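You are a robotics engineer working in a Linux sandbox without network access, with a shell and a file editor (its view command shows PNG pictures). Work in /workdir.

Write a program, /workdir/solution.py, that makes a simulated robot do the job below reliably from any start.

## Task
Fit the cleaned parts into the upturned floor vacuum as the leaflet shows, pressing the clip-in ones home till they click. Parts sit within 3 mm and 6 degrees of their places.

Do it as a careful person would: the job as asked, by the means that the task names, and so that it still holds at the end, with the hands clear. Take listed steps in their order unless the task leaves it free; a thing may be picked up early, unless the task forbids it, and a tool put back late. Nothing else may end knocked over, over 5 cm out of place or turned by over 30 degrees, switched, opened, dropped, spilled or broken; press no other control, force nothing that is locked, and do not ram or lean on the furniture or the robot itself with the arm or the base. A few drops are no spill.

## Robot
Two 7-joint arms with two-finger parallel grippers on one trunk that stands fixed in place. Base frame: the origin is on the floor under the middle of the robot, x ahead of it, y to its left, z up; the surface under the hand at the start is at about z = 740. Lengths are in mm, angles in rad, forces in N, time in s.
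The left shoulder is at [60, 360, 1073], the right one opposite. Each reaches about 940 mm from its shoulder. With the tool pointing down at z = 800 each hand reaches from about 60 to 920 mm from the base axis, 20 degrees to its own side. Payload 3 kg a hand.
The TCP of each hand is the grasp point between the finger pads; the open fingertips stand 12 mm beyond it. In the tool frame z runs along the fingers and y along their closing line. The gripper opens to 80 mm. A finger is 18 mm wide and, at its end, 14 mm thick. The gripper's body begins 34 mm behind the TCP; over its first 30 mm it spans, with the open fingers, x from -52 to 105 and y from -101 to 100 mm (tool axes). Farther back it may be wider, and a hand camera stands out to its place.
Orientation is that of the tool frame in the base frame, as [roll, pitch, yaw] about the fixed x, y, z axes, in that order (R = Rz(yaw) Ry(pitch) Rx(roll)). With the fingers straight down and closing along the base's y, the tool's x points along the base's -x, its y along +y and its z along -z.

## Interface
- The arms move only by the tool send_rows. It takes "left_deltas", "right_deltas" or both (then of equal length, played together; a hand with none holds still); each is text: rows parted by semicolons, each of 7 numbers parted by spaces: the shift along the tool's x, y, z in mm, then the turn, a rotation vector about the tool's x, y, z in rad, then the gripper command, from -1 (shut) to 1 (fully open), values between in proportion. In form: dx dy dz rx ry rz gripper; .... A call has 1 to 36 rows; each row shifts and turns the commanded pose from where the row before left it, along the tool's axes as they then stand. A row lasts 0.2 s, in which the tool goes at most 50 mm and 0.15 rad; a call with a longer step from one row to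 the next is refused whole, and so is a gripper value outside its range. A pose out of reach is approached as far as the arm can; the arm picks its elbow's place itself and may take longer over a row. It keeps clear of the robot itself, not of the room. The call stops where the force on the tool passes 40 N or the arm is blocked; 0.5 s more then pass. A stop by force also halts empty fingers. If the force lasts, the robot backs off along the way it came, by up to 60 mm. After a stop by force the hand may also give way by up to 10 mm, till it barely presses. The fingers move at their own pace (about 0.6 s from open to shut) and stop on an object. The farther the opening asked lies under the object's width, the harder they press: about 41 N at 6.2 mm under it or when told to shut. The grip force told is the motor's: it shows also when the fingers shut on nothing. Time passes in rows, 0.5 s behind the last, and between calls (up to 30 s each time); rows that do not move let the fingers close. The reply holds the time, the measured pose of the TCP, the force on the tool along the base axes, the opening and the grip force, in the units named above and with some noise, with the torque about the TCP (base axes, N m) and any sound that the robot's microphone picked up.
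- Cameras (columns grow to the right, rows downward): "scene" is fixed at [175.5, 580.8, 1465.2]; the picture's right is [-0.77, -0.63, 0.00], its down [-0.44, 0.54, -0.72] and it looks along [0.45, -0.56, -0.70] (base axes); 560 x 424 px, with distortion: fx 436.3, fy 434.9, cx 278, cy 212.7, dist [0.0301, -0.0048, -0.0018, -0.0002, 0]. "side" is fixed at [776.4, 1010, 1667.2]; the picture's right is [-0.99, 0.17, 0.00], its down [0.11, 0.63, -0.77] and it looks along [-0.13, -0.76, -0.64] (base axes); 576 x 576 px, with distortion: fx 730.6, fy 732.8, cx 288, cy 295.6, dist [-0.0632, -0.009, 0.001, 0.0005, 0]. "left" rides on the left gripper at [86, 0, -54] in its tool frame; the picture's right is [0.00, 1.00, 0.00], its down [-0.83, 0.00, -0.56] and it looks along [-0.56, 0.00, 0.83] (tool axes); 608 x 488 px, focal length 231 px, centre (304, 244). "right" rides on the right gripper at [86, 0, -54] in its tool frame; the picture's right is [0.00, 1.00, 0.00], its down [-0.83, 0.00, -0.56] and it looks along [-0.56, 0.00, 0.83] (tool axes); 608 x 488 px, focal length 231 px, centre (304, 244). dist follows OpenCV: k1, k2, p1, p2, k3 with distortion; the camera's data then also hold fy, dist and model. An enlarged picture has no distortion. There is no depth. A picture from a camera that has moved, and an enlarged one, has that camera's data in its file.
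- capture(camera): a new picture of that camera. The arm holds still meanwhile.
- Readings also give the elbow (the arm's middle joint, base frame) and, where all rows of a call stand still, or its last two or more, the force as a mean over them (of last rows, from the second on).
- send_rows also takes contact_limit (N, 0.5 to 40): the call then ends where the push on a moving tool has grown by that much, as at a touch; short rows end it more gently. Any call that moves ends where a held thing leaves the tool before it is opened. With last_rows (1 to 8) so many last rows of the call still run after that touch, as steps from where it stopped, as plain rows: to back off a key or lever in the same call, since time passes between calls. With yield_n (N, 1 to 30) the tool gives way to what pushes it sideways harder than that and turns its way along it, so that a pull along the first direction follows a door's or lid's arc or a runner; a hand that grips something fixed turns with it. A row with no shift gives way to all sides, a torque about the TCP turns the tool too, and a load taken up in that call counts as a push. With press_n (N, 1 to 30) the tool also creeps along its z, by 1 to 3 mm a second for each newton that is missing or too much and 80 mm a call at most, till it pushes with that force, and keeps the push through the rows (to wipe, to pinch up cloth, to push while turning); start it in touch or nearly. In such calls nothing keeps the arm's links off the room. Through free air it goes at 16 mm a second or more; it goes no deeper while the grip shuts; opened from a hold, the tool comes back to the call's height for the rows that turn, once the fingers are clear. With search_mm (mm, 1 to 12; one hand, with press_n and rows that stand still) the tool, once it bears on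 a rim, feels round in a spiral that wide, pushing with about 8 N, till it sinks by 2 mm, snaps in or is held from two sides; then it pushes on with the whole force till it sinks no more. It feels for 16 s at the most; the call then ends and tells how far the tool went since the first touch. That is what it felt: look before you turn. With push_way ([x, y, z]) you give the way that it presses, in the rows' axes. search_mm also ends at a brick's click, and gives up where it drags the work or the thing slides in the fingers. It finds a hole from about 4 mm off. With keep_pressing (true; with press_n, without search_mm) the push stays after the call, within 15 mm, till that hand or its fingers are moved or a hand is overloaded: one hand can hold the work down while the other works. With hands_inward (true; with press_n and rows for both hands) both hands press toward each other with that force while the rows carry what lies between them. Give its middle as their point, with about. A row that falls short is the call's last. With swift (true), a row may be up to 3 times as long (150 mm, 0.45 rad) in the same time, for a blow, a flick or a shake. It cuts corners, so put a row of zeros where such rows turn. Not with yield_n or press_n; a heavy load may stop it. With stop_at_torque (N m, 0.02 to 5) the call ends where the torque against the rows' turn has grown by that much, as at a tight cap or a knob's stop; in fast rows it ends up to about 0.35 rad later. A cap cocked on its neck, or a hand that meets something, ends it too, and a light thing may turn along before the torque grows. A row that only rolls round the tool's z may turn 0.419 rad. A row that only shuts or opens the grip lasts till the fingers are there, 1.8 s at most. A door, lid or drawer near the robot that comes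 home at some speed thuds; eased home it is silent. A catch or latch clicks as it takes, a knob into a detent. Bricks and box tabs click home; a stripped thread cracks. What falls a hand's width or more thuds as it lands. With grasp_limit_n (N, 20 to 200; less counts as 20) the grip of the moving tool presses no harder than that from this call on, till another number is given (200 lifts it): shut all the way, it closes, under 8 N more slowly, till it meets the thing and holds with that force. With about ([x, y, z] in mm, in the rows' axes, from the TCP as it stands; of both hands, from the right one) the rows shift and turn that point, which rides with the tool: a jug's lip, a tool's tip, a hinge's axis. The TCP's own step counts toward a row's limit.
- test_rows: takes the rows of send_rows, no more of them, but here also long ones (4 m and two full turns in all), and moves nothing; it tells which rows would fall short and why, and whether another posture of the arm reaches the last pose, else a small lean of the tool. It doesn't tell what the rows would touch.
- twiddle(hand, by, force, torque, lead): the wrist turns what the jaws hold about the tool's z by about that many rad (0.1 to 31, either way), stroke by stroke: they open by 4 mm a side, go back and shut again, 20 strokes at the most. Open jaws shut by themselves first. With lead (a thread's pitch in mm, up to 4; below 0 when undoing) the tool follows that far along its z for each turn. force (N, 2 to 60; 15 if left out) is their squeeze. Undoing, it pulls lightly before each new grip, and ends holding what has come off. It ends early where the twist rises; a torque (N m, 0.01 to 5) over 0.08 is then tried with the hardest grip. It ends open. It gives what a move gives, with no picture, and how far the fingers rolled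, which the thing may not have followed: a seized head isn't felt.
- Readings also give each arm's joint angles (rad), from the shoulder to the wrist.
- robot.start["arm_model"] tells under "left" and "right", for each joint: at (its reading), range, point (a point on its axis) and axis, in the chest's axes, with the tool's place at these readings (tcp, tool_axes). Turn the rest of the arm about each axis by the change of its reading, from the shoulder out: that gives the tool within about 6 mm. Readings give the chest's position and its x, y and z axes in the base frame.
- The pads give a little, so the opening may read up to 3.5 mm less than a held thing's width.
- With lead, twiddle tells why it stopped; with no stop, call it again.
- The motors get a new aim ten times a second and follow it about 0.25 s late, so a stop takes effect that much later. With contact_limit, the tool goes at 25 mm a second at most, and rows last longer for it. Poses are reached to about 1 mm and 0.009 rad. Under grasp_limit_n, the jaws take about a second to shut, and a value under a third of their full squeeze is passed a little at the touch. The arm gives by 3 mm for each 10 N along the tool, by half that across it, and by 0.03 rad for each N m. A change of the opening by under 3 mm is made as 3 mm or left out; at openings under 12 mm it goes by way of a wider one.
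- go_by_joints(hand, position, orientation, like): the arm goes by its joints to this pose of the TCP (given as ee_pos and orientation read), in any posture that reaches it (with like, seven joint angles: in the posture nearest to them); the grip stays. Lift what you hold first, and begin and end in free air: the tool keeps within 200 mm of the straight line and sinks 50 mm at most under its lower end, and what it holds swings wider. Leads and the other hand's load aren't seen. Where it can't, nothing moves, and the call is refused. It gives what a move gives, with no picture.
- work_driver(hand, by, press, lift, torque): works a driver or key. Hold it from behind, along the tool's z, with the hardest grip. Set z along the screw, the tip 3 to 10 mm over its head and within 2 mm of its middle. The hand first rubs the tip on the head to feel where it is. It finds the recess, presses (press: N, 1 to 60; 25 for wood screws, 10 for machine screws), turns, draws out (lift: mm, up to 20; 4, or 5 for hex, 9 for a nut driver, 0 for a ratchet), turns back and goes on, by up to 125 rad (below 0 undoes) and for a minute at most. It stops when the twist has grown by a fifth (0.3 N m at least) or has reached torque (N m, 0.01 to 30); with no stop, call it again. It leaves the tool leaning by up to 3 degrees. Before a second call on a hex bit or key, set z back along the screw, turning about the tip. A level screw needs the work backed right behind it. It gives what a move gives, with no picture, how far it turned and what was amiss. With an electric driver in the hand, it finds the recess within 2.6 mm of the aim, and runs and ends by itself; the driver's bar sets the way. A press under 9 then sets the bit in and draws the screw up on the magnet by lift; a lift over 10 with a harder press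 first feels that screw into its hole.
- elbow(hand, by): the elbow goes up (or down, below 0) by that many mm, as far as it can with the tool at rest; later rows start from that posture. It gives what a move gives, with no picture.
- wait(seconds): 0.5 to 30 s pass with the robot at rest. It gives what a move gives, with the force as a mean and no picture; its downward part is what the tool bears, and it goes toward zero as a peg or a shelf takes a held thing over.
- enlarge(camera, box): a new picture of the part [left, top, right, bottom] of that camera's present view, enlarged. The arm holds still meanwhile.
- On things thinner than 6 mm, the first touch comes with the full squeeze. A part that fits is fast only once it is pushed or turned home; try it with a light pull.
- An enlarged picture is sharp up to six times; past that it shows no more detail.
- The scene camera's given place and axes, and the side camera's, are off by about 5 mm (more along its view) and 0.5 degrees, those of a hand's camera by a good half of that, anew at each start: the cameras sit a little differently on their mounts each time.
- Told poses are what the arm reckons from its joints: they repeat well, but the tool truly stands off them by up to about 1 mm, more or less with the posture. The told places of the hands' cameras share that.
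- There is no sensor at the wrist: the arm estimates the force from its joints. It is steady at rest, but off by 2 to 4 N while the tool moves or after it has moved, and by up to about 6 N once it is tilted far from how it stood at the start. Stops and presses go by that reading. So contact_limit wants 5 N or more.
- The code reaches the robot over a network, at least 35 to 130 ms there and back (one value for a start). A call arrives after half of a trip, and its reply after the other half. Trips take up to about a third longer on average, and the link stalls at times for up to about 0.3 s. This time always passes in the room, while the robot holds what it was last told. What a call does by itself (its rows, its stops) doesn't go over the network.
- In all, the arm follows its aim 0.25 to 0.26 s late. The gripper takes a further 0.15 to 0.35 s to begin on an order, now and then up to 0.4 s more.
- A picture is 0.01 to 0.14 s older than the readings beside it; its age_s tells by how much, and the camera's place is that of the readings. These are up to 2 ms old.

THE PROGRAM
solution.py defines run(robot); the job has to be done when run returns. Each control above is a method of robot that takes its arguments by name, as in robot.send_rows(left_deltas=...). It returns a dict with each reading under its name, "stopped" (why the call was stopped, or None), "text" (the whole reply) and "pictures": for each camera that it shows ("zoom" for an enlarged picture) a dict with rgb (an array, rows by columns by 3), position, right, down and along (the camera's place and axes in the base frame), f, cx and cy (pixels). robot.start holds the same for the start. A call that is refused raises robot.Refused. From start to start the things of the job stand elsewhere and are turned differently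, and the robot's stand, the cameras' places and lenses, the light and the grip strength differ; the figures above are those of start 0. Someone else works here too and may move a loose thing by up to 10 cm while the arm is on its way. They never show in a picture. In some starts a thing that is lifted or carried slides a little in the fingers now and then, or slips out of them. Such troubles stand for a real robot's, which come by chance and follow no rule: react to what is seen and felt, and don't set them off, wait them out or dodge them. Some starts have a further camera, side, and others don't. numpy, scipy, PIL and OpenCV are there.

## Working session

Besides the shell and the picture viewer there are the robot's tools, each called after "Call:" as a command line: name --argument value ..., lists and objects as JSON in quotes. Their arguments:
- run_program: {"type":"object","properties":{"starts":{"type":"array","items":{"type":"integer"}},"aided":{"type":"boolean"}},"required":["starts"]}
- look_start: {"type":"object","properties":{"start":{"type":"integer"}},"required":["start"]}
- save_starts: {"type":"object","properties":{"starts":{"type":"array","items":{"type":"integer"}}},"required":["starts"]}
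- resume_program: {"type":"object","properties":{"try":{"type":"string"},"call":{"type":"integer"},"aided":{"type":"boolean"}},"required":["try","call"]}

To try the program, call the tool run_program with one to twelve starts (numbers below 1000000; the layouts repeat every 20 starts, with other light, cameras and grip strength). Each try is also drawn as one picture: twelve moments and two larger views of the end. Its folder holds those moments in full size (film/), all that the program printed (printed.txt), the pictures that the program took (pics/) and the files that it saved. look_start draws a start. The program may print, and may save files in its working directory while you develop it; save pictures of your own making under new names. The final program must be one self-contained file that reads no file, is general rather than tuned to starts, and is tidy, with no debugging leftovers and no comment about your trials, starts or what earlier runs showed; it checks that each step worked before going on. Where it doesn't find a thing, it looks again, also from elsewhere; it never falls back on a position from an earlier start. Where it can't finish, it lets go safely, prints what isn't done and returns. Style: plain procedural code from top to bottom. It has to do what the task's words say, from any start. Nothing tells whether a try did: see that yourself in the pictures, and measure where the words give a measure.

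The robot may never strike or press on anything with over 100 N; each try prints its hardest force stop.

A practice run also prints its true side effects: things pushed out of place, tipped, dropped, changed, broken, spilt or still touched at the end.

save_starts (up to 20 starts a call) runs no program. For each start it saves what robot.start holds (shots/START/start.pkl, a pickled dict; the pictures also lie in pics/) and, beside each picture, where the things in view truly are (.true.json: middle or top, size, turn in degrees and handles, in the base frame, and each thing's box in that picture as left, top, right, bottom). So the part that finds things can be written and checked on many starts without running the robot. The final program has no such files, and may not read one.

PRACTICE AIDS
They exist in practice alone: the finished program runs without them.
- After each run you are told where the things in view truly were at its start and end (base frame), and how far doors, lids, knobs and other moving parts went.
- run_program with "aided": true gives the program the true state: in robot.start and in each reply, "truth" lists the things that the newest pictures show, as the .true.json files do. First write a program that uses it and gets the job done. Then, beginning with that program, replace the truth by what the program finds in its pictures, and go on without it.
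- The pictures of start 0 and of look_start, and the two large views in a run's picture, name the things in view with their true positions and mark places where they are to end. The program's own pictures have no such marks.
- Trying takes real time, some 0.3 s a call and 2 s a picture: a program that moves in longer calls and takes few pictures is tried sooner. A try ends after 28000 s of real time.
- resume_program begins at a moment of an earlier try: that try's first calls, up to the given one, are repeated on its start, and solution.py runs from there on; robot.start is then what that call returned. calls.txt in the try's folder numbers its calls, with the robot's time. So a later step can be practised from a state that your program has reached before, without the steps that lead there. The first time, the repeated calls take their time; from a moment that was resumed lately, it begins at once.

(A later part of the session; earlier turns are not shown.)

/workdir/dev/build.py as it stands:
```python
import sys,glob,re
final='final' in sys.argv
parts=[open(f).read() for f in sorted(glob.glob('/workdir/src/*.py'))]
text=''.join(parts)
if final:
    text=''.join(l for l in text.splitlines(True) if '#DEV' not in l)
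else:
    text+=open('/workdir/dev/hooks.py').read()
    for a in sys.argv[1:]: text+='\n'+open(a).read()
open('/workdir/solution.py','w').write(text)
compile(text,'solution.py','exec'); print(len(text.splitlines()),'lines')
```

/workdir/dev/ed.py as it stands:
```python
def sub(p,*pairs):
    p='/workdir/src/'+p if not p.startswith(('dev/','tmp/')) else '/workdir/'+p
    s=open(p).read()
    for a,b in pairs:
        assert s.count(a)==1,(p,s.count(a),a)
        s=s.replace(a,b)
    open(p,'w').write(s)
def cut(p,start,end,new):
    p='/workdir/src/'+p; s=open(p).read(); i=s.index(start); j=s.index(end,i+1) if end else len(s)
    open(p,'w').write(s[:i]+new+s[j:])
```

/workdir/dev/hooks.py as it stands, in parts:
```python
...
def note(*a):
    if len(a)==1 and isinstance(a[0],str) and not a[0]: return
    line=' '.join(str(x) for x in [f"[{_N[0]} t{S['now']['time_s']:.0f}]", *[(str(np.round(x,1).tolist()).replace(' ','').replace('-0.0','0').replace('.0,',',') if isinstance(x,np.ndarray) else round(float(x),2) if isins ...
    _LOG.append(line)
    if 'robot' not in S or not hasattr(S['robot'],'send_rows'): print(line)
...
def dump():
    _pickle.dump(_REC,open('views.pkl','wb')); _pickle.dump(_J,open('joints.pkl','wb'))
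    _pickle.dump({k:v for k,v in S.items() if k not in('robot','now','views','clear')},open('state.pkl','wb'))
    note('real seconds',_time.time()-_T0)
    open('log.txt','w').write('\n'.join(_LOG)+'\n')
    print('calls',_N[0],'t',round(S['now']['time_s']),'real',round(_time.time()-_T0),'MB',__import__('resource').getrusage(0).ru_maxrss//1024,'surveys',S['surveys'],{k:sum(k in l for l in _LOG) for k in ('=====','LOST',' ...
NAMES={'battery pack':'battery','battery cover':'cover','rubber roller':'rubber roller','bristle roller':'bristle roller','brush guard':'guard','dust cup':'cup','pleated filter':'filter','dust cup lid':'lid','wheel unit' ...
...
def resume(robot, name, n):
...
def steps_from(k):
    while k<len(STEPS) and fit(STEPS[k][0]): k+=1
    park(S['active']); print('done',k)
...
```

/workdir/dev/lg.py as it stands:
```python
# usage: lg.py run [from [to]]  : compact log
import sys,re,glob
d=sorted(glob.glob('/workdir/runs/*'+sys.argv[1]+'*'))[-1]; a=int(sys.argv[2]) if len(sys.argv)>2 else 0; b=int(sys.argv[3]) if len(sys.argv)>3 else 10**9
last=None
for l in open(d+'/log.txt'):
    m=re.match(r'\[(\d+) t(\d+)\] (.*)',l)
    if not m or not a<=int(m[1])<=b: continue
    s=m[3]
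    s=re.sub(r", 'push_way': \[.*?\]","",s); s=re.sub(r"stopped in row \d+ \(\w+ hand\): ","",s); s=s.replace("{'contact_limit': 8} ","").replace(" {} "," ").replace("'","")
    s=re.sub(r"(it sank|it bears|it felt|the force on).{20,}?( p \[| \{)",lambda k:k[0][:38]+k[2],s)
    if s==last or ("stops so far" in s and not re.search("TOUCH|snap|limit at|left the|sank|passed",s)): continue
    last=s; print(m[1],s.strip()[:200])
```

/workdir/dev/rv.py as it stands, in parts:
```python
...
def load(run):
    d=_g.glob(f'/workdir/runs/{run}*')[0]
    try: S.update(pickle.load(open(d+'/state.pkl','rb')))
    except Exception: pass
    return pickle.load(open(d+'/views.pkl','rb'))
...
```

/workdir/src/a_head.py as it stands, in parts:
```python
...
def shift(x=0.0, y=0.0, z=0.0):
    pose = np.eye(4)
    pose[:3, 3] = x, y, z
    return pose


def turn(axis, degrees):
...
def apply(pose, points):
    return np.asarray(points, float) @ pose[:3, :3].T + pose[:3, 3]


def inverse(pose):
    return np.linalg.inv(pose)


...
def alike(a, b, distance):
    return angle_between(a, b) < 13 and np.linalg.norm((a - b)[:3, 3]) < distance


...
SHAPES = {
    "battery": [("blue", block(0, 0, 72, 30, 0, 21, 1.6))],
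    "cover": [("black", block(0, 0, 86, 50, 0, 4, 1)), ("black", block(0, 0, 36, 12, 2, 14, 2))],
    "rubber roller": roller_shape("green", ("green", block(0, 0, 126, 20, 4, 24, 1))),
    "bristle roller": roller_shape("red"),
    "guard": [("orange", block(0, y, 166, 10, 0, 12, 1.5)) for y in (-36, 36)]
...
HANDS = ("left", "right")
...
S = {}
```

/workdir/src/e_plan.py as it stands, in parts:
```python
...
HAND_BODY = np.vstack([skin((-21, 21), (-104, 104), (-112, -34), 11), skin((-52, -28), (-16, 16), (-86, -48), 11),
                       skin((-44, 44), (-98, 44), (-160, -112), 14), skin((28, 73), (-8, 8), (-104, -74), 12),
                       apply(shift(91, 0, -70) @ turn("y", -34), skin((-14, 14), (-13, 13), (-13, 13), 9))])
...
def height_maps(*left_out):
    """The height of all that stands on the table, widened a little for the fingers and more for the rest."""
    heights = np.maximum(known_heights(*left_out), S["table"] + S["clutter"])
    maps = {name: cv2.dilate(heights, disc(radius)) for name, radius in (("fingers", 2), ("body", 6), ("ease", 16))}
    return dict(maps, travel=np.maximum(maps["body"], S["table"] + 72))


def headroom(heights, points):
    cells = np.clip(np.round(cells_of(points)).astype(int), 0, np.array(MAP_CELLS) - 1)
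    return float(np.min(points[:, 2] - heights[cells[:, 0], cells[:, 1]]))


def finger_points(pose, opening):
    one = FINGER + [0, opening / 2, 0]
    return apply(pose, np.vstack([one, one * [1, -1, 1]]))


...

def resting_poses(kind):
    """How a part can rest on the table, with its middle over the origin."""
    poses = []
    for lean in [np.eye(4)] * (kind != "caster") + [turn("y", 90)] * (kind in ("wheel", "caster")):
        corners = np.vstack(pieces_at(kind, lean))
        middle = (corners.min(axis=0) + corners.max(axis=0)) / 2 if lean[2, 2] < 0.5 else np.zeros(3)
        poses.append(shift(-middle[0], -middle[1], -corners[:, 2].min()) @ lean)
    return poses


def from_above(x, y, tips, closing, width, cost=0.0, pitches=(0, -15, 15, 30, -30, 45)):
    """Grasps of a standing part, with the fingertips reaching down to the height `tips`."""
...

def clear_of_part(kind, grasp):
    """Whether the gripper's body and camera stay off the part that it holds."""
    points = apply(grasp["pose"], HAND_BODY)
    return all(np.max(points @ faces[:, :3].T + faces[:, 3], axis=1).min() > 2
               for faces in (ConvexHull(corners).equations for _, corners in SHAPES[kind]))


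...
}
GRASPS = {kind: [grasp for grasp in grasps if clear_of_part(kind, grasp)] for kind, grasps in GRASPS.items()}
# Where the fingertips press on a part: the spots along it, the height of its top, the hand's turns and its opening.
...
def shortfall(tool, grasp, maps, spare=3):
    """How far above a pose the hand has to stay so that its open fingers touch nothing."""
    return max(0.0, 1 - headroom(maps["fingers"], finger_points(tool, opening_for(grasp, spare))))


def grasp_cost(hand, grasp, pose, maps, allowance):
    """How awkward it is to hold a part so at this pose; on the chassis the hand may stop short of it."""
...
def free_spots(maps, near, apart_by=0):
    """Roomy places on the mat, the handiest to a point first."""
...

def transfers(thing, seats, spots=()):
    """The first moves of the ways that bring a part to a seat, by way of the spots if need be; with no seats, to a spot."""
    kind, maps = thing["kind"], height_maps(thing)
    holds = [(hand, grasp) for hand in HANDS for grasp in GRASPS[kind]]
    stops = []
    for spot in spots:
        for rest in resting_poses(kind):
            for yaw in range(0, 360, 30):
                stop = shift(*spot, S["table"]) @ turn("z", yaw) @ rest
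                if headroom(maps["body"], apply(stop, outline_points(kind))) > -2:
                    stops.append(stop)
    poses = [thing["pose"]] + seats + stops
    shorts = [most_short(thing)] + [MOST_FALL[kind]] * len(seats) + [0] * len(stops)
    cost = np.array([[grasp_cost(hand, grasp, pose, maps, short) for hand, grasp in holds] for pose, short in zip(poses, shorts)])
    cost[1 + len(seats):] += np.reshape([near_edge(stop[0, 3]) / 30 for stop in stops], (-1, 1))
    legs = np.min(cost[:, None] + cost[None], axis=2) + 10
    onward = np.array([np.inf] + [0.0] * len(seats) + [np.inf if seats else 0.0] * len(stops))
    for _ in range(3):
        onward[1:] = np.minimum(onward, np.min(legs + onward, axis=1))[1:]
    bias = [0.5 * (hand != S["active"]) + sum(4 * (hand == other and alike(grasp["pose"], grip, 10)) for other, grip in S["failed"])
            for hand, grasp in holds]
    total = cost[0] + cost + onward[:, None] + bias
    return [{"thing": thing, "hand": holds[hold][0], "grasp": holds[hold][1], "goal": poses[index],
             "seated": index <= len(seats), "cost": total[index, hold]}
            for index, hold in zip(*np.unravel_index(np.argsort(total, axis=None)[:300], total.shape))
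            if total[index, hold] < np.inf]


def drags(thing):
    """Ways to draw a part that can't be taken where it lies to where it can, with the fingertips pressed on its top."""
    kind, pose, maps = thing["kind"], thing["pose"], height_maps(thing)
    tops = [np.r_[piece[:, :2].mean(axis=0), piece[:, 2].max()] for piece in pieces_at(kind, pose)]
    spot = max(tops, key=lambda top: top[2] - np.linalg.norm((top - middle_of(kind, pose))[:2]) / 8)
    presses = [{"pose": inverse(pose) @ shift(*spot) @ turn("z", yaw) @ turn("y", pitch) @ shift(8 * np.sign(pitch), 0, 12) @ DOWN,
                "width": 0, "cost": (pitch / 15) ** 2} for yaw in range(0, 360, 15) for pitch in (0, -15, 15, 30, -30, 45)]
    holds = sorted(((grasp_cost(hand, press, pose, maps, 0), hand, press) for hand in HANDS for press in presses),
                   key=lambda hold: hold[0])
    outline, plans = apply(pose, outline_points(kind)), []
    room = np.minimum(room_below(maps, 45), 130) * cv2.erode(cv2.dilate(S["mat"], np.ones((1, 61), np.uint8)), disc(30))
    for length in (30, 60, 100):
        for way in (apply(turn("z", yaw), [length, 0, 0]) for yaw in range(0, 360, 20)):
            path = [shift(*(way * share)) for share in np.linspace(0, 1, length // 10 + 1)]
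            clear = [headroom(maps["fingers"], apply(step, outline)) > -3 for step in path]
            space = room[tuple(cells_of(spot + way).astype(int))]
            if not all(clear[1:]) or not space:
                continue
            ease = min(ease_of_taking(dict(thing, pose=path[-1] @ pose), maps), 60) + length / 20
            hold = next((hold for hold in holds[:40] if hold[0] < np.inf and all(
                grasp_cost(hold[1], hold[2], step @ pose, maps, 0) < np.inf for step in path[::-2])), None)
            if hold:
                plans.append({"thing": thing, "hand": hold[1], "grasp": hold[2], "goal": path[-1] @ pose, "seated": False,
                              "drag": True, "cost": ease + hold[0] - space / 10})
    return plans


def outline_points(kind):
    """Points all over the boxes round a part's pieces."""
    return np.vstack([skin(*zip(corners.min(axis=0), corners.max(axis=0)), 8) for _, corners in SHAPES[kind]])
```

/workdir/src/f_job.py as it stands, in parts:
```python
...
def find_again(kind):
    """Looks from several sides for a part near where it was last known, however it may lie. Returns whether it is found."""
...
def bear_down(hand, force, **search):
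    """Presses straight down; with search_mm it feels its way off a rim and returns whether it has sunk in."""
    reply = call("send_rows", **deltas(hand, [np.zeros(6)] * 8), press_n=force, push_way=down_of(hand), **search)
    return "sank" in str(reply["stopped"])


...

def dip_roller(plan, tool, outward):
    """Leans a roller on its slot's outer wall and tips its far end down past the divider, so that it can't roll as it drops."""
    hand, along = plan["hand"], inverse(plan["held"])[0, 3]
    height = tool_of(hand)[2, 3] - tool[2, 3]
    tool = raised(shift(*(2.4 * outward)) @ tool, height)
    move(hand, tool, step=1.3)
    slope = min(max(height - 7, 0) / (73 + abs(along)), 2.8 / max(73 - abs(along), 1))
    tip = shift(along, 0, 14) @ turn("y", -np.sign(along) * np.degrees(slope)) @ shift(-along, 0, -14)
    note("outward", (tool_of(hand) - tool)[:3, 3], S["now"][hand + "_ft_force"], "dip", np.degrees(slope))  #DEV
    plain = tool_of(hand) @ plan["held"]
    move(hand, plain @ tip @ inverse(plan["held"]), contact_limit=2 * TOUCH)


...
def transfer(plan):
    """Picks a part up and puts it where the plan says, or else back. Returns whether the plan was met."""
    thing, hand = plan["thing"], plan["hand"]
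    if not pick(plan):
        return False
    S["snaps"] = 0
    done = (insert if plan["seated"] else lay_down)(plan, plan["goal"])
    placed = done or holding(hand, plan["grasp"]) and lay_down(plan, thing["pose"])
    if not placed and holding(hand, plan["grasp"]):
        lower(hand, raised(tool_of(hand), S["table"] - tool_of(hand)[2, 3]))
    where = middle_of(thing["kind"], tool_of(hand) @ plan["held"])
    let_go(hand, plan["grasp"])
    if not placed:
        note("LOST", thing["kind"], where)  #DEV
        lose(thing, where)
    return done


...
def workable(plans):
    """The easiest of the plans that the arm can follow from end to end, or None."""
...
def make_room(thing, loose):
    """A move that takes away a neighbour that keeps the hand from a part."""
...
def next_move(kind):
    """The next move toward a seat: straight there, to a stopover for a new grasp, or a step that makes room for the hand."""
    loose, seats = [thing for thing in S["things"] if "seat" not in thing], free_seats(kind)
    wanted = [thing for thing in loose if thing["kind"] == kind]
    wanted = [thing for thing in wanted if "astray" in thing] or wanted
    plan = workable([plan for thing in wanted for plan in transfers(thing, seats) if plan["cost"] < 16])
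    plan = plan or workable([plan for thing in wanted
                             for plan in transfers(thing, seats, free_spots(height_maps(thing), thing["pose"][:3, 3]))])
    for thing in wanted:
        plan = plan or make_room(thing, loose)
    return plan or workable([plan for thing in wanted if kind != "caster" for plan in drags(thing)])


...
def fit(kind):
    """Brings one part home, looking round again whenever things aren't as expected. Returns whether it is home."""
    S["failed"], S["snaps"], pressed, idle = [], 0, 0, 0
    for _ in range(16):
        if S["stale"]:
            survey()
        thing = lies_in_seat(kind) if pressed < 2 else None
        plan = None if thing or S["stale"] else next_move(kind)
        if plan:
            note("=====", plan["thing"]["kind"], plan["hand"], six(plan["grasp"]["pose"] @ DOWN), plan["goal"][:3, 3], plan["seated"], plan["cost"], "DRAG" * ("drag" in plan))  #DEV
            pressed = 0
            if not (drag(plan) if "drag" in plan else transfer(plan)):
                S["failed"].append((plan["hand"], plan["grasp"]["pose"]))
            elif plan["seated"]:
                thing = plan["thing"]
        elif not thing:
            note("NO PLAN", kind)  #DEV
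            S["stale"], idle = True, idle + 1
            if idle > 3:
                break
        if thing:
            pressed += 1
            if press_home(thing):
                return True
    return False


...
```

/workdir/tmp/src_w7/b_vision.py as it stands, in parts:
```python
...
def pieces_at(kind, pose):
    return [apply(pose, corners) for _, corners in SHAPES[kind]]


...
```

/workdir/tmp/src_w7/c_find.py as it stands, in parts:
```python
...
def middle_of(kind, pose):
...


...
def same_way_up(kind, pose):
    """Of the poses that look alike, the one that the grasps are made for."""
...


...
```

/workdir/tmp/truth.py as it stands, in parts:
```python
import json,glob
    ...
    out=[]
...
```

```bash
cd /workdir && cp -r src tmp/src_w8a && cat > tmp/e1.py <<'E'
exec(open('/workdir/dev/ed.py').read())
sub('e_plan.py',
('''def resting_poses(kind):
    """How a part can rest on the table, with its middle over the origin."""
    poses = []
    for lean in [np.eye(4)] * (kind != "caster") + [turn("y", 90)] * (kind in ("wheel", "caster")):
        corners = np.vstack(pieces_at(kind, lean))
        middle = (corners.min(axis=0) + corners.max(axis=0)) / 2 if lean[2, 2] < 0.5 else np.zeros(3)
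        poses.append(shift(-middle[0], -middle[1], -corners[:, 2].min()) @ lean)
    return poses
''','''def rested(kind, pose):
    """The pose, shifted till the part touches the level 0 with its middle over the origin."""
    corners = np.vstack(pieces_at(kind, pose))
    return shift(*-(corners.min(axis=0) + corners.max(axis=0))[:2] / 2, -corners[:, 2].min()) @ pose


def resting_poses(kind):
    """The usual ways in which a part rests on the table."""
    return [np.eye(4)] * (kind != "caster") + [rested(kind, turn("y", 90))] * (kind in ("wheel", "caster"))


def tilt_of(kind, pose):
    """How far a part leans from the nearest usual way to rest."""
    up = same_way_up(kind, pose)[2, :3]
    return np.degrees(np.arccos(min(max(up @ rest[2, :3] for rest in resting_poses(kind)), 1)))
'''),
('''def clear_of_part(kind, grasp):
    """Whether the gripper's body and camera stay off the part that it holds."""
    points = apply(grasp["pose"], HAND_BODY)
    return all(''','''def all_round_grasps(kind, pose):
    """Grasps of a part's main piece over those of its faces that are up."""
    grasps = []
    for face in [turn("x", angle) for angle in (0, 90, 180, 270)] + [turn("y", 90), turn("y", 270)]:
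        for frame in (face, face @ turn("z", 90)) if (pose @ face)[2, 2] > 0.6 else ():
            corners = apply(inverse(frame), SHAPES[kind][0][1])
            (x, y, _), (length, width, _), top = corners.mean(axis=0), np.ptp(corners, axis=0), corners[:, 2].max()
            grasps += [dict(grasp, pose=frame @ grasp["pose"], cost=abs(along) / 8 + 80 / depth)
                       for along in (0, -length / 3, length / 3) for depth in (6, 12, 20)
                       for grasp in from_above(x + along, y, top - depth, 0, width, 0, range(-52, 54, 15))]
    return [grasp for grasp in grasps
            if grasp["width"] < 77 and clear_of(kind, grasp, np.vstack([HAND_BODY, finger_points(np.eye(4), grasp["width"] + 5)]))]


def clear_of(kind, grasp, points=HAND_BODY):
    """Whether these points of the gripper stay off the part that it holds."""
    points = apply(grasp["pose"], points)
    return all('''),
('if clear_of_part(kind, grasp)]','if clear_of(kind, grasp)]'),
('''def transfers(thing, seats, spots=()):''','''def stops_at(spots, kind, rests, maps):
    """The poses at these spots in which a part, resting in one of these ways, has room."""
    outline = outline_points(kind)
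    stops = [shift(*spot, S["table"]) @ turn("z", yaw) @ rest for spot in spots for rest in rests for yaw in range(0, 360, 30)]
    return [stop for stop in stops if headroom(maps["body"], apply(stop, outline)) > -2]


def failures(hand, grasp):
    return sum(hand == other and alike(grasp["pose"], grip, 10) for other, grip in S["failed"])


def transfers(thing, seats, spots=()):'''),
('''    stops = []
    for spot in spots:
        for rest in resting_poses(kind):
            for yaw in range(0, 360, 30):
                stop = shift(*spot, S["table"]) @ turn("z", yaw) @ rest
                if headroom(maps["body"], apply(stop, outline_points(kind))) > -2:
                    stops.append(stop)
''','''    stops = stops_at(spots, kind, resting_poses(kind), maps)
'''),
('''    bias = [0.5 * (hand != S["active"]) + sum(4 * (hand == other and alike(grasp["pose"], grip, 10)) for other, grip in S["failed"])
            for hand, grasp in holds]
''','''    bias = [0.5 * (hand != S["active"]) + 4 * failures(hand, grasp) for hand, grasp in holds]
'''),
('''def drags(thing):''','''def tippings(thing):
    """Ways to turn a tumbled part about the fingers' closing line and set it down so that it settles nearer to upright."""
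    kind, pose, maps = thing["kind"], thing["pose"], height_maps(thing)
    spots, plans = free_spots(maps, pose[:3, 3])[:2], []
    for grasp in all_round_grasps(kind, pose):
        costs = {hand: grasp_cost(hand, grasp, pose, maps, 0) + 4 * failures(hand, grasp) for hand in HANDS}
        for angle in (-110, -100, -90, 90, 100, 110) if min(costs.values()) < np.inf else ():
            tool = pose @ grasp["pose"] @ turn("y", angle)
            if tool[2, 2] < -0.5:
                lean = rested(kind, tool @ inverse(grasp["pose"]))
                tilt = tilt_of(kind, lean)
                plans += [{"thing": thing, "hand": hand, "grasp": grasp, "goal": stop, "seated": False, "tip": True,
                           "cost": cost + grasp_cost(hand, grasp, stop, maps, 0) + tilt / 2}
                          for stop in stops_at(spots, kind, [lean], maps) for hand, cost in costs.items() if cost < np.inf]
    return [plan for plan in plans if plan["cost"] < np.inf]


def drags(thing):'''))
sub('f_job.py',
('''    if not placed:
        note("LOST"''','''    if not placed or "tip" in plan:
        note("LOST"'''),
('''    for thing in wanted:
        plan = plan or make_room(thing, loose)
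''','''    for thing in wanted:
        plan = plan or (workable(tippings(thing)) if tilt_of(kind, thing["pose"]) > 40 else make_room(thing, loose))
'''),
('''                dip_roller(plan, tool, outward)
''','''                dip_roller(plan, tool, outward)
            if kind == "brush":
                # It spins freely on its post till it has clicked, so it is pressed while the fingers still hold it.
                bear_down(hand, 30)
'''),
('"DRAG" * ("drag" in plan))','"DRAG" * ("drag" in plan), "TIP" * ("tip" in plan))'))
E
python3 tmp/e1.py && sed -i "s/'DRAG','again'/'DRAG','TIP','again'/" dev/hooks.py && cat > tmp/t1.py <<'E'
exec(open('/workdir/dev/rv.py').read())
import time
R=load('030_start173'); S['failed']=[]
th=S['things'][-1]
def show(th):
    t=time.time(); P=sorted(tippings(th),key=lambda p:p['cost'])
    print(th['kind'],'tilt',round(tilt_of(th['kind'],th['pose'])),len(P),round(time.time()-t,1),'s')
    for p in P[:2]:
        a=th['pose']@p['grasp']['pose']; b=p['goal']@p['grasp']['pose']
        print('   ',p['hand'],'w',round(p['grasp']['width']),'gc',round(p['grasp']['cost'],1),'cost',round(p['cost'],1),'pitch',np.degrees(np.arcsin([a[2,0],b[2,0]])).round(),'z',(np.array([a[2,3],b[2,3]])-S['table']).round(),'tilt',round(tilt_of(th['kind'],p['goal'])))
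show(th)
xy=middle_of('wheel',th['pose'])[:2]
for kind,leans in (('wheel',[('x',90)]),('battery',[('x',90),('x',180),('y',90)]),('cup',[('x',90),('x',180),('y',90)]),('filter',[('x',90),('x',180)]),('cover',[('x',180),('x',153)]),('lid',[('x',180)]),('guard',[('x',180)]),('brush',[('x',180)])):
    for l in leans:
        th.update(kind=kind,pose=shift(*xy,S['table'])@turn('z',20)@rested(kind,turn(*l))); print(l,end=' '); show(th)
E
OMP_NUM_THREADS=1 python3 tmp/t1.py
```

```text
wheel tilt 90 456 5.1 s
    left w 30 gc 4.0 cost 18.3 pitch [-52.  58.] z [60. 45.] tilt 25
    left w 30 gc 4.0 cost 18.3 pitch [-52.  58.] z [60. 45.] tilt 25
('x', 90) wheel tilt 90 127 3.8 s
    left w 30 gc 5.4 cost 6.1 pitch [ 53. -37.] z [70. 34.] tilt 0
    left w 30 gc 4.0 cost 6.1 pitch [ 53. -37.] z [70. 23.] tilt 0
('x', 90) battery tilt 90 117 1.8 s
    left w 21 gc 4.0 cost 51.9 pitch [-37.  53.] z [25. 40.] tilt 90
    left w 21 gc 4.0 cost 51.9 pitch [-37.  53.] z [25. 40.] tilt 90
('x', 180) battery tilt 180 74 1.6 s
    left w 72 gc 7.9 cost 54.4 pitch [-37.  53.] z [24. 29.] tilt 90
    left w 72 gc 7.9 cost 54.4 pitch [-37.  53.] z [24. 29.] tilt 90
('y', 90) battery tilt 90 133 3.3 s
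    left w 30 gc 4.0 cost 4.0 pitch [-52.  38.] z [66. 16.] tilt 0
    left w 30 gc 4.0 cost 4.0 pitch [-52.  38.] z [66. 16.] tilt 0
('x', 90) cup tilt 90 358 2.4 s
    left w 44 gc 4.0 cost 49.0 pitch [-37.  53.] z [45. 63.] tilt 90
    left w 44 gc 4.0 cost 49.0 pitch [-37.  53.] z [45. 63.] tilt 90
('x', 180) cup tilt 180 271 3.0 s
    left w 50 gc 6.7 cost 43.6 pitch [ 53. -57.] z [46. 60.] tilt 70
    left w 50 gc 8.9 cost 44.7 pitch [ 53. -57.] z [38. 99.] tilt 70
('y', 90) cup tilt 90 258 5.1 s
    left w 50 gc 4.0 cost 4.0 pitch [-52.  38.] z [112.  28.] tilt 0
    left w 50 gc 4.0 cost 4.2 pitch [-52.  38.] z [112.  28.] tilt 0
('x', 90) filter tilt 90 147 2.2 s
    left w 35 gc 4.0 cost 49.2 pitch [-37.  53.] z [37. 24.] tilt 90
    left w 35 gc 4.0 cost 49.2 pitch [-37.  53.] z [37. 24.] tilt 90
('x', 180) filter tilt 180 109 2.2 s
    left w 39 gc 4.0 cost 49.4 pitch [-37.  53.] z [30. 25.] tilt 90
    left w 39 gc 4.0 cost 49.4 pitch [-37.  53.] z [30. 25.] tilt 90
('x', 180) cover tilt 180 23 0.8 s
    left w 50 gc 13.3 cost 61.3 pitch [-37.  53.] z [23. 47.] tilt 90
    left w 50 gc 13.3 cost 61.3 pitch [-37.  53.] z [23. 47.] tilt 90
('x', 153) cover tilt 153 0 0.6 s
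('x', 180) lid tilt 180 0 0.5 s
('x', 180) guard tilt 180 29 1.3 s
    right w 10 gc 20.2 cost 61.0 pitch [ 53. -57.] z [ 20. 132.] tilt 70
    right w 10 gc 20.2 cost 61.3 pitch [ 53. -57.] z [ 20. 132.] tilt 70
('x', 180) brush tilt 180 59 3.3 s
    left w 24 gc 7.7 cost 55.4 pitch [ 38. -52.] z [19. 49.] tilt 90
    left w 24 gc 7.7 cost 55.7 pitch [ 38. -52.] z [19. 49.] tilt 90
```

```bash
cd /workdir && cat > tmp/e1.py <<'E'
exec(open('/workdir/dev/ed.py').read())
sub('e_plan.py',
('for depth in (6, 12, 20)','for depth in (5, 12, 20)'),
('''                tilt = tilt_of(kind, lean)
                plans += [{"thing": thing, "hand": hand, "grasp": grasp, "goal": stop, "seated": False, "tip": True,
                           "cost": cost + grasp_cost(hand, grasp, stop, maps, 0) + tilt / 2}
''','''                tilt = tilt_of(kind, lean)
                # A part that is left on its side should show the robot its top, from where it is taken next.
                plans += [{"thing": thing, "hand": hand, "grasp": grasp, "goal": stop, "seated": False, "tip": True,
                           "cost": cost + grasp_cost(hand, grasp, stop, maps, 0) + tilt * (1 + stop[0, 2] / 12)}
'''))
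E
python3 tmp/e1.py; sed -i 's/for p in P\[:2\]/for p in P[:1]/; s/,.tilt.,round(tilt_of(th\[.kind.\],p\[.goal.\])))/,"tilt",round(tilt_of(th["kind"],p["goal"])),p["goal"][:3,2].round(1))/' tmp/t1.py; OMP_NUM_THREADS=1 python3 tmp/t1.py
```

```text
wheel tilt 90 455 4.8 s
    left w 30 gc 4.0 cost 30.0 pitch [-52.  58.] z [60. 45.] tilt 25 [-0.4 -0.1  0.9]
('x', 90) wheel tilt 90 128 3.5 s
    left w 30 gc 5.4 cost 6.1 pitch [ 53. -37.] z [70. 34.] tilt 0 [-0. -0.  1.]
('x', 90) battery tilt 90 118 1.6 s
    left w 21 gc 4.0 cost 98.2 pitch [-37.  53.] z [25. 40.] tilt 90 [0.2 1.  0. ]
('x', 180) battery tilt 180 90 1.7 s
    left w 30 gc 19.0 cost 87.9 pitch [ 53. -57.] z [30. 58.] tilt 70 [-0.9  0.2  0.3]
('y', 90) battery tilt 90 133 3.4 s
    left w 30 gc 4.0 cost 4.0 pitch [-52.  38.] z [66. 16.] tilt 0 [-0.  0.  1.]
('x', 90) cup tilt 90 357 2.1 s
    left w 44 gc 4.0 cost 95.3 pitch [-37.  53.] z [45. 63.] tilt 90 [0.2 1.  0. ]
('x', 180) cup tilt 180 271 1.8 s
    left w 50 gc 6.7 cost 73.2 pitch [ 53. -57.] z [46. 60.] tilt 70 [-0.9  0.2  0.3]
('y', 90) cup tilt 90 259 4.5 s
    left w 50 gc 4.0 cost 4.0 pitch [-52.  38.] z [112.  28.] tilt 0 [-0. -0.  1.]
('x', 90) filter tilt 90 144 2.3 s
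    left w 35 gc 4.0 cost 96.0 pitch [-37.  53.] z [37. 24.] tilt 90 [0.2 1.  0. ]
('x', 180) filter tilt 180 109 2.0 s
    left w 39 gc 4.0 cost 87.3 pitch [-37.  53.] z [30. 25.] tilt 90 [-1.   0.2 -0. ]
('x', 180) cover tilt 180 23 0.9 s
    left w 50 gc 16.0 cost 101.6 pitch [-37.  53.] z [24. 47.] tilt 90 [-1.   0.2  0. ]
('x', 153) cover tilt 153 0 0.8 s
('x', 180) lid tilt 180 0 0.5 s
('x', 180) guard tilt 180 30 1.1 s
    right w 10 gc 22.9 cost 99.6 pitch [ 53. -57.] z [ 21. 132.] tilt 70 [0.2 0.9 0.3]
('x', 180) brush tilt 180 61 1.6 s
    left w 24 gc 7.7 cost 93.0 pitch [ 38. -52.] z [19. 49.] tilt 90 [-1.   0.2 -0. ]
```

```bash
cd /workdir && cat > tmp/t2.py <<'E'
exec(open('/workdir/dev/rv.py').read())
R=load('030_start173'); S['failed']=[]
th=S['things'][-1]; xy=middle_of('wheel',th['pose'])[:2]
for kind,l in (('cover',('x',180)),('cover',('x',153)),('lid',('x',180))):
    th.update(kind=kind,pose=shift(*xy,S['table'])@turn('z',20)@rested(kind,turn(*l))); maps=height_maps(th)
    G=all_round_grasps(kind,th['pose']); out={}
    for g in G:
        t=th['pose']@g['pose']; p=round(float(np.degrees(np.arcsin(t[2,0]))))
        c=min(grasp_cost(h,g,th['pose'],maps,0) for h in HANDS)
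        out.setdefault(p,[]).append((c<np.inf,round(shortfall(t,g,maps,5),1),round(headroom(maps['body'],apply(t,HAND_BODY)),1)))
    print(kind,l,{p:(len(v),int(sum(x[0] for x in v)),min(x[1] for x in v),max(x[2] for x in v)) for p,v in sorted(out.items())})
E
OMP_NUM_THREADS=1 python3 tmp/t2.py
```

```text
cover ('x', 180) {-52: (16, 0, 0.0, -20.0), -37: (18, 2, 0.0, 7.7), -22: (18, 5, 0.0, 17.1), -7: (18, 2, 0.0, 27.0), 8: (18, 2, 0.0, 27.3), 23: (18, 5, 0.0, 16.6), 38: (18, 2, 0.0, 7.9), 53: (14, 1, 0.0, 8.8)}
cover ('x', 153) {-45: (16, 0, 10.9, -21.7), -32: (18, 0, 10.9, -10.8), -19: (18, 0, 10.9, -3.1), -6: (18, 0, 10.9, 2.2), 7: (18, 0, 10.9, 2.0), 20: (18, 0, 10.9, -3.6), 33: (18, 0, 10.9, -11.4), 45: (14, 0, 10.9, -21.0)}
lid ('x', 180) {-52: (14, 0, 0.0, -25.8), -37: (18, 0, 0.0, 1.9), -22: (18, 2, 0.0, 23.1), -7: (18, 1, 0.0, 19.9), 8: (18, 1, 0.0, 20.0), 23: (18, 2, 0.0, 18.8), 38: (16, 0, 0.0, 2.1), 53: (8, 0, 0.0, -3.1)}
```

```bash
cd /workdir && cat > dev/x173.py <<'E'
def _run(robot):
    resume(robot,'030_start173',399); _N[0]=393
    find_again('wheel')
    steps_from(8)
E
python3 dev/build.py dev/x173.py
```

```text
1889 lines
```

Call:
resume_program --try "030_start173" --call 393

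```text
start 173: the program ran to its end; ended at 1234 s after 379 calls; force stops 1, the hardest at 40 N; side effects: none; picture: runs/033_start173/film.png
truly, at the start (base frame, mm): floor vacuum chassis middle [539.0, 90.0, 773.0], turned -90.0 degrees; bristle roller middle [366.0, 241.0, 754.0], turned -89.0 degrees; rubber roller middle [463.0, 401.0, 754.0], turned -92.0 degrees; battery pack middle [787.0, -245.0, 750.0], turned 14.0 degrees; dust cup middle [416.0, -124.0, 762.0], turned -75.0 degrees; pleated filter middle [392.0, -260.0, 757.0], turned -34.0 degrees; brush guard middle [580.0, 420.0, 746.0], turned -93.0 degrees; wheel unit middle [384.0, 379.0, 755.0], turned -71.0 degrees; wheel unit middle [599.0, 264.0, 755.0], turned -61.0 degrees; battery cover middle [597.0, -145.0, 747.0], turned -95.0 degrees; ball caster middle [335.0, -165.0, 752.0], turned 20.0 degrees; corner brush middle [681.0, -154.0, 748.0], turned -167.0 degrees; corner brush middle [632.0, -277.0, 748.0], turned 36.0 degrees; dust cup lid middle [507.0, -149.0, 746.0], turned -85.0 degrees; caster stand middle [499.0, -255.0, 749.0], turned -90.0 degrees; trigger head middle [477.0, -395.0, 772.0], turned 0.0 degrees
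truly, at the end (base frame, mm): floor vacuum chassis middle [537.0, 91.0, 773.0], turned -90.0 degrees; bristle roller middle [529.0, 91.0, 785.0], turned -91.0 degrees; rubber roller middle [562.0, 90.0, 785.0], turned 90.0 degrees; battery pack middle [474.0, 91.0, 784.0], turned -91.0 degrees; dust cup middle [622.0, 90.0, 784.0], turned -90.0 degrees; pleated filter middle [622.0, 54.0, 783.0], turned 91.0 degrees; brush guard middle [545.0, 91.0, 801.0], turned -90.0 degrees; wheel unit middle [545.0, -13.0, 794.0], turned 90.0 degrees; wheel unit middle [546.0, 195.0, 794.0], turned 90.0 degrees; battery cover middle [473.0, 91.0, 802.0], turned -90.0 degrees; ball caster middle [424.0, 91.0, 803.0], turned -152.0 degrees; corner brush middle [467.0, 177.0, 806.0], turned 29.0 degrees; corner brush middle [466.0, 13.0, 806.0], turned 29.0 degrees; dust cup lid middle [622.0, 90.0, 809.0], turned -90.0 degrees
done 13
calls 772 t 1234 real 931 MB 265 surveys 4 {'=====': 11, 'LOST': 2, 'felt': 1, 'TIP': 1, 'again': 3, 'passed its limit': 1}
```

```bash
cd /workdir && python3 dev/lg.py 033_start173 | grep -v -E "test_rows|ELBOW|by: 200|chassis \[|held |last look" | cut -c1-170 | head -64; cat dev/drop.py
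```

```text
408 again wheel 4 [(0.38, True), (0.38, True), (0.38, True)] at [491, 332, 769] tilt 135
410 ===== wheel left [0,31,17.9,-64.1,64.1,72.5] [523.2,410.9,755.1] False 30.01  TIP
426 gripped wheel 30.0 [0.5,0,-0.2,0,0.3,-0.1] pushed [0.3,0.2] 0.67
434 laid wheel [0.2,-0.1,0.9]
436 LOST wheel [510.6,409.3,783.5]
451 again wheel 4 [(0.63, False), (0.55, True), (0.55, True)] at [506, 409, 770] tilt 0
453 ===== wheel left [0,0,50,0,0,-90.0] [546.8,-13.7,763.4] True 3.35
464 gripped wheel 18.0 [-0.4,0.4,0.7,0,-0.2,0.3] pushed [0.4,0] 1.0
469 LOST wheel [509.2,355.6,856.4]
485 again wheel 4 [(0.86, False), (0.73, True), (0.19, True)] at [487, 471, 755] tilt 90
487 ===== wheel left [-11.9,0,16.8,-155.9,0,90.0] [731.2,395.8,754.6] False 28.39
502 gripped wheel 76.0 [0.7,0.2,-0.4,0.1,-0.2,-0.5] pushed [-0.2,0] 0.91
507 laid wheel [-0.6,-0.1,0.1]
511 ===== wheel left [-8,0,24,-80.3,0,161.1] [726,424,739.6] False 16.53
527 gripped wheel 76.0 [0,-0.1,-0.1,0.1,0,0.1] pushed [0.5,0.1] 0.63
535 TOUCH p [726.4,416.1,765.8] F [1.2,2.9,3.6] gap 76.0
535 laid wheel [0.7,-0.4,1.0]
539 ===== wheel left [0,0,50,0,0,90.0] [546.8,-13.7,763.4] True 1.75
550 gripped wheel 18.0 [-0.1,0.6,-0.1,-0.1,0,-0.1] pushed [0.7,0.1] 0.88
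559 down wheel short 5.99 [0,-0.2,5.4] enough 8.99
567 pressed wheel [0.4,-0.6,2.0] [-2.9, 0.9, 9.8] 0
570 {press_n: 30} the force on the tool passed its limit {heard: snap} p [548.3,-13.8,837.0] F [-0.7,0,1.1] gap 0.0
570 pressed wheel [1.4,-0.1,1.0] [-0.7, 0.0, 1.1] 1
573 ===== wheel left [-11.9,0,16.8,-155.9,0,90.0] [604,337.7,754.6] False 30.37
587 gripped wheel 76.0 [0,0.9,0.6,0.3,-0.1,-0.1] pushed [-0.3,-0.2] 0.86
595 TOUCH p [604.1,354.8,767.3] F [-1.5,1.3,2.1] gap 76.0
595 laid wheel [0.1,-0.2,0.3]
599 ===== wheel left [-8,0,24,-85.9,0,158.2] [692,412,739.6] False 12.96
613 gripped wheel 76.0 [1,-0.3,0.5,-0.4,-0.1,0.2] pushed [-0.2,0] 0.58
621 laid wheel [-0.5,0.6,0.3]
625 ===== wheel left [0,0,50,0,0,-90.0] [547.3,194.3,763.7] True 1.59
636 gripped wheel 18.0 [-0.3,0.1,0.4,-0.4,0,-0.1] pushed [0.4,-0.1] 0.87
644 down wheel short 6.52 [0.2,0.3,6.0] enough 9.52
652 pressed wheel [0.5,-0.5,1.4] [-1.9, -0.9, 8.7] 0
655 {press_n: 30}  {heard: snap} p [546.1,194.2,836.5] F [-12.8,4.5,31.3] gap 0.0
655 pressed wheel [-0.8,-0.1,0.2] [-12.8, 4.5, 31.3] 1
658 ===== caster left [-5.5,0,26,-85.9,0,158.2] [426,90.1,784.0] True 1.4
673 gripped caster 22.7 [0,-0.4,0.1,-0.3,0.1,0.2] pushed [0.1,0.1] 0.94
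687 TOUCH p [421.6,86.3,822.6] F [-1.1,4,0.1] gap 22.7
687 down caster short 3.13 [0.4,-0.5,11.5] enough 6.13
688 {press_n: 9, search_mm: 4}  {the left tool went since the first touch: [-2.7, 1.8, 0.0]} p [419.1,88.5,812.4] F [-2.5,4,9.5] gap 22.7
688 felt caster [-2.1,1.7,1.3]
696 pressed caster [0.6,-0.5,2.1] [-0.8, 0.5, 9.3] 0
699 {press_n: 30}  {heard: snap} p [426.7,89,832.6] F [-7,4.3,32.0] gap 0.0
699 pressed caster [1,-0.4,1.0] [-7.0, 4.3, 32.0] 1
705 ===== brush right [-3.2,5.6,15.5,0,0,-60.0] [460.5,171.6,797.9] True 0.5
716 gripped brush 22.6 [-0.4,1,0.1,0.1,0.1,-0.4] pushed [0.9,-0.2] 1.0
725 TOUCH p [464.9,175.3,813.2] F [1.6,-1.4,3.1] gap 22.6
725 down brush short 0.0 [-0.4,0,0.8] enough 3.0
726 {press_n: 30}  {heard: snap} p [464.6,175,811.5] F [-5.7,-11.7,29.7] gap 22.6
734 pressed brush [-0.2,0.2,1.0] [-0.4, -6.4, 9.3] 1
737 ===== brush right [6.5,0,15.5,0,0,0.0] [458.6,9.4,797.6] True 0.61
748 gripped brush 22.6 [0.2,-0.7,0.2,0.1,-0.1,-0.1] pushed [1.2,-0.2] 0.89
759 down brush short 0.0 [0.8,0.7,1.3] enough 3.0
760 {press_n: 30}  {heard: snap} p [465,11.7,812.2] F [-4.5,-4.9,29.5] gap 22.6
768 pressed brush [0.5,1.1,0.8] [-1.3, -3.1, 9.3] 1
772 real seconds 931.42
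# dev only: lets parts fall in mid-carry, to practise the recovery
_travel=travel; _dropped=set(); _rng=[None]
def travel(hand, goal, maps=None, load=None):
    n=sum('seat' in t for t in S['things'])
    if _rng[0] is None: _rng[0]=np.random.default_rng(int(abs(S['robot'].start['left_ee_pos'][1])*10)+DROP_SEED)
    if load is not None and n not in _dropped and n in DROP_STEPS:
        _dropped.add(n)
        way=way_to(hand,[],goal,maps,load)
        if way:
            rows=rows_along(hand,way)
            i=int(_rng[0].integers(2,max(3,int(len(rows)*DROP_FAR))))
            def text(rows,grip): return ';'.join(' '.join(f'{v:.5f}' for v in (*r,grip)) for r in rows)
            g=min(1,(gap_of(hand)+14)/40-1)
            call('send_rows',**{hand+'_deltas':text(rows[:i][-30:],-1)+';'+text((rows+[np.zeros(6)]*3)[i:i+3],g)})
            call('wait',seconds=0.5); set_opening(hand,0); call('wait',seconds=1)
            look(hand)
            note('DROPPED',STEPS[n][0],'at',tool_of(hand)[:3,3])
            return False
    return _travel(hand,goal,maps,load)
DROP_SEED=0; DROP_FAR=0.6; DROP_STEPS=range(13)
```

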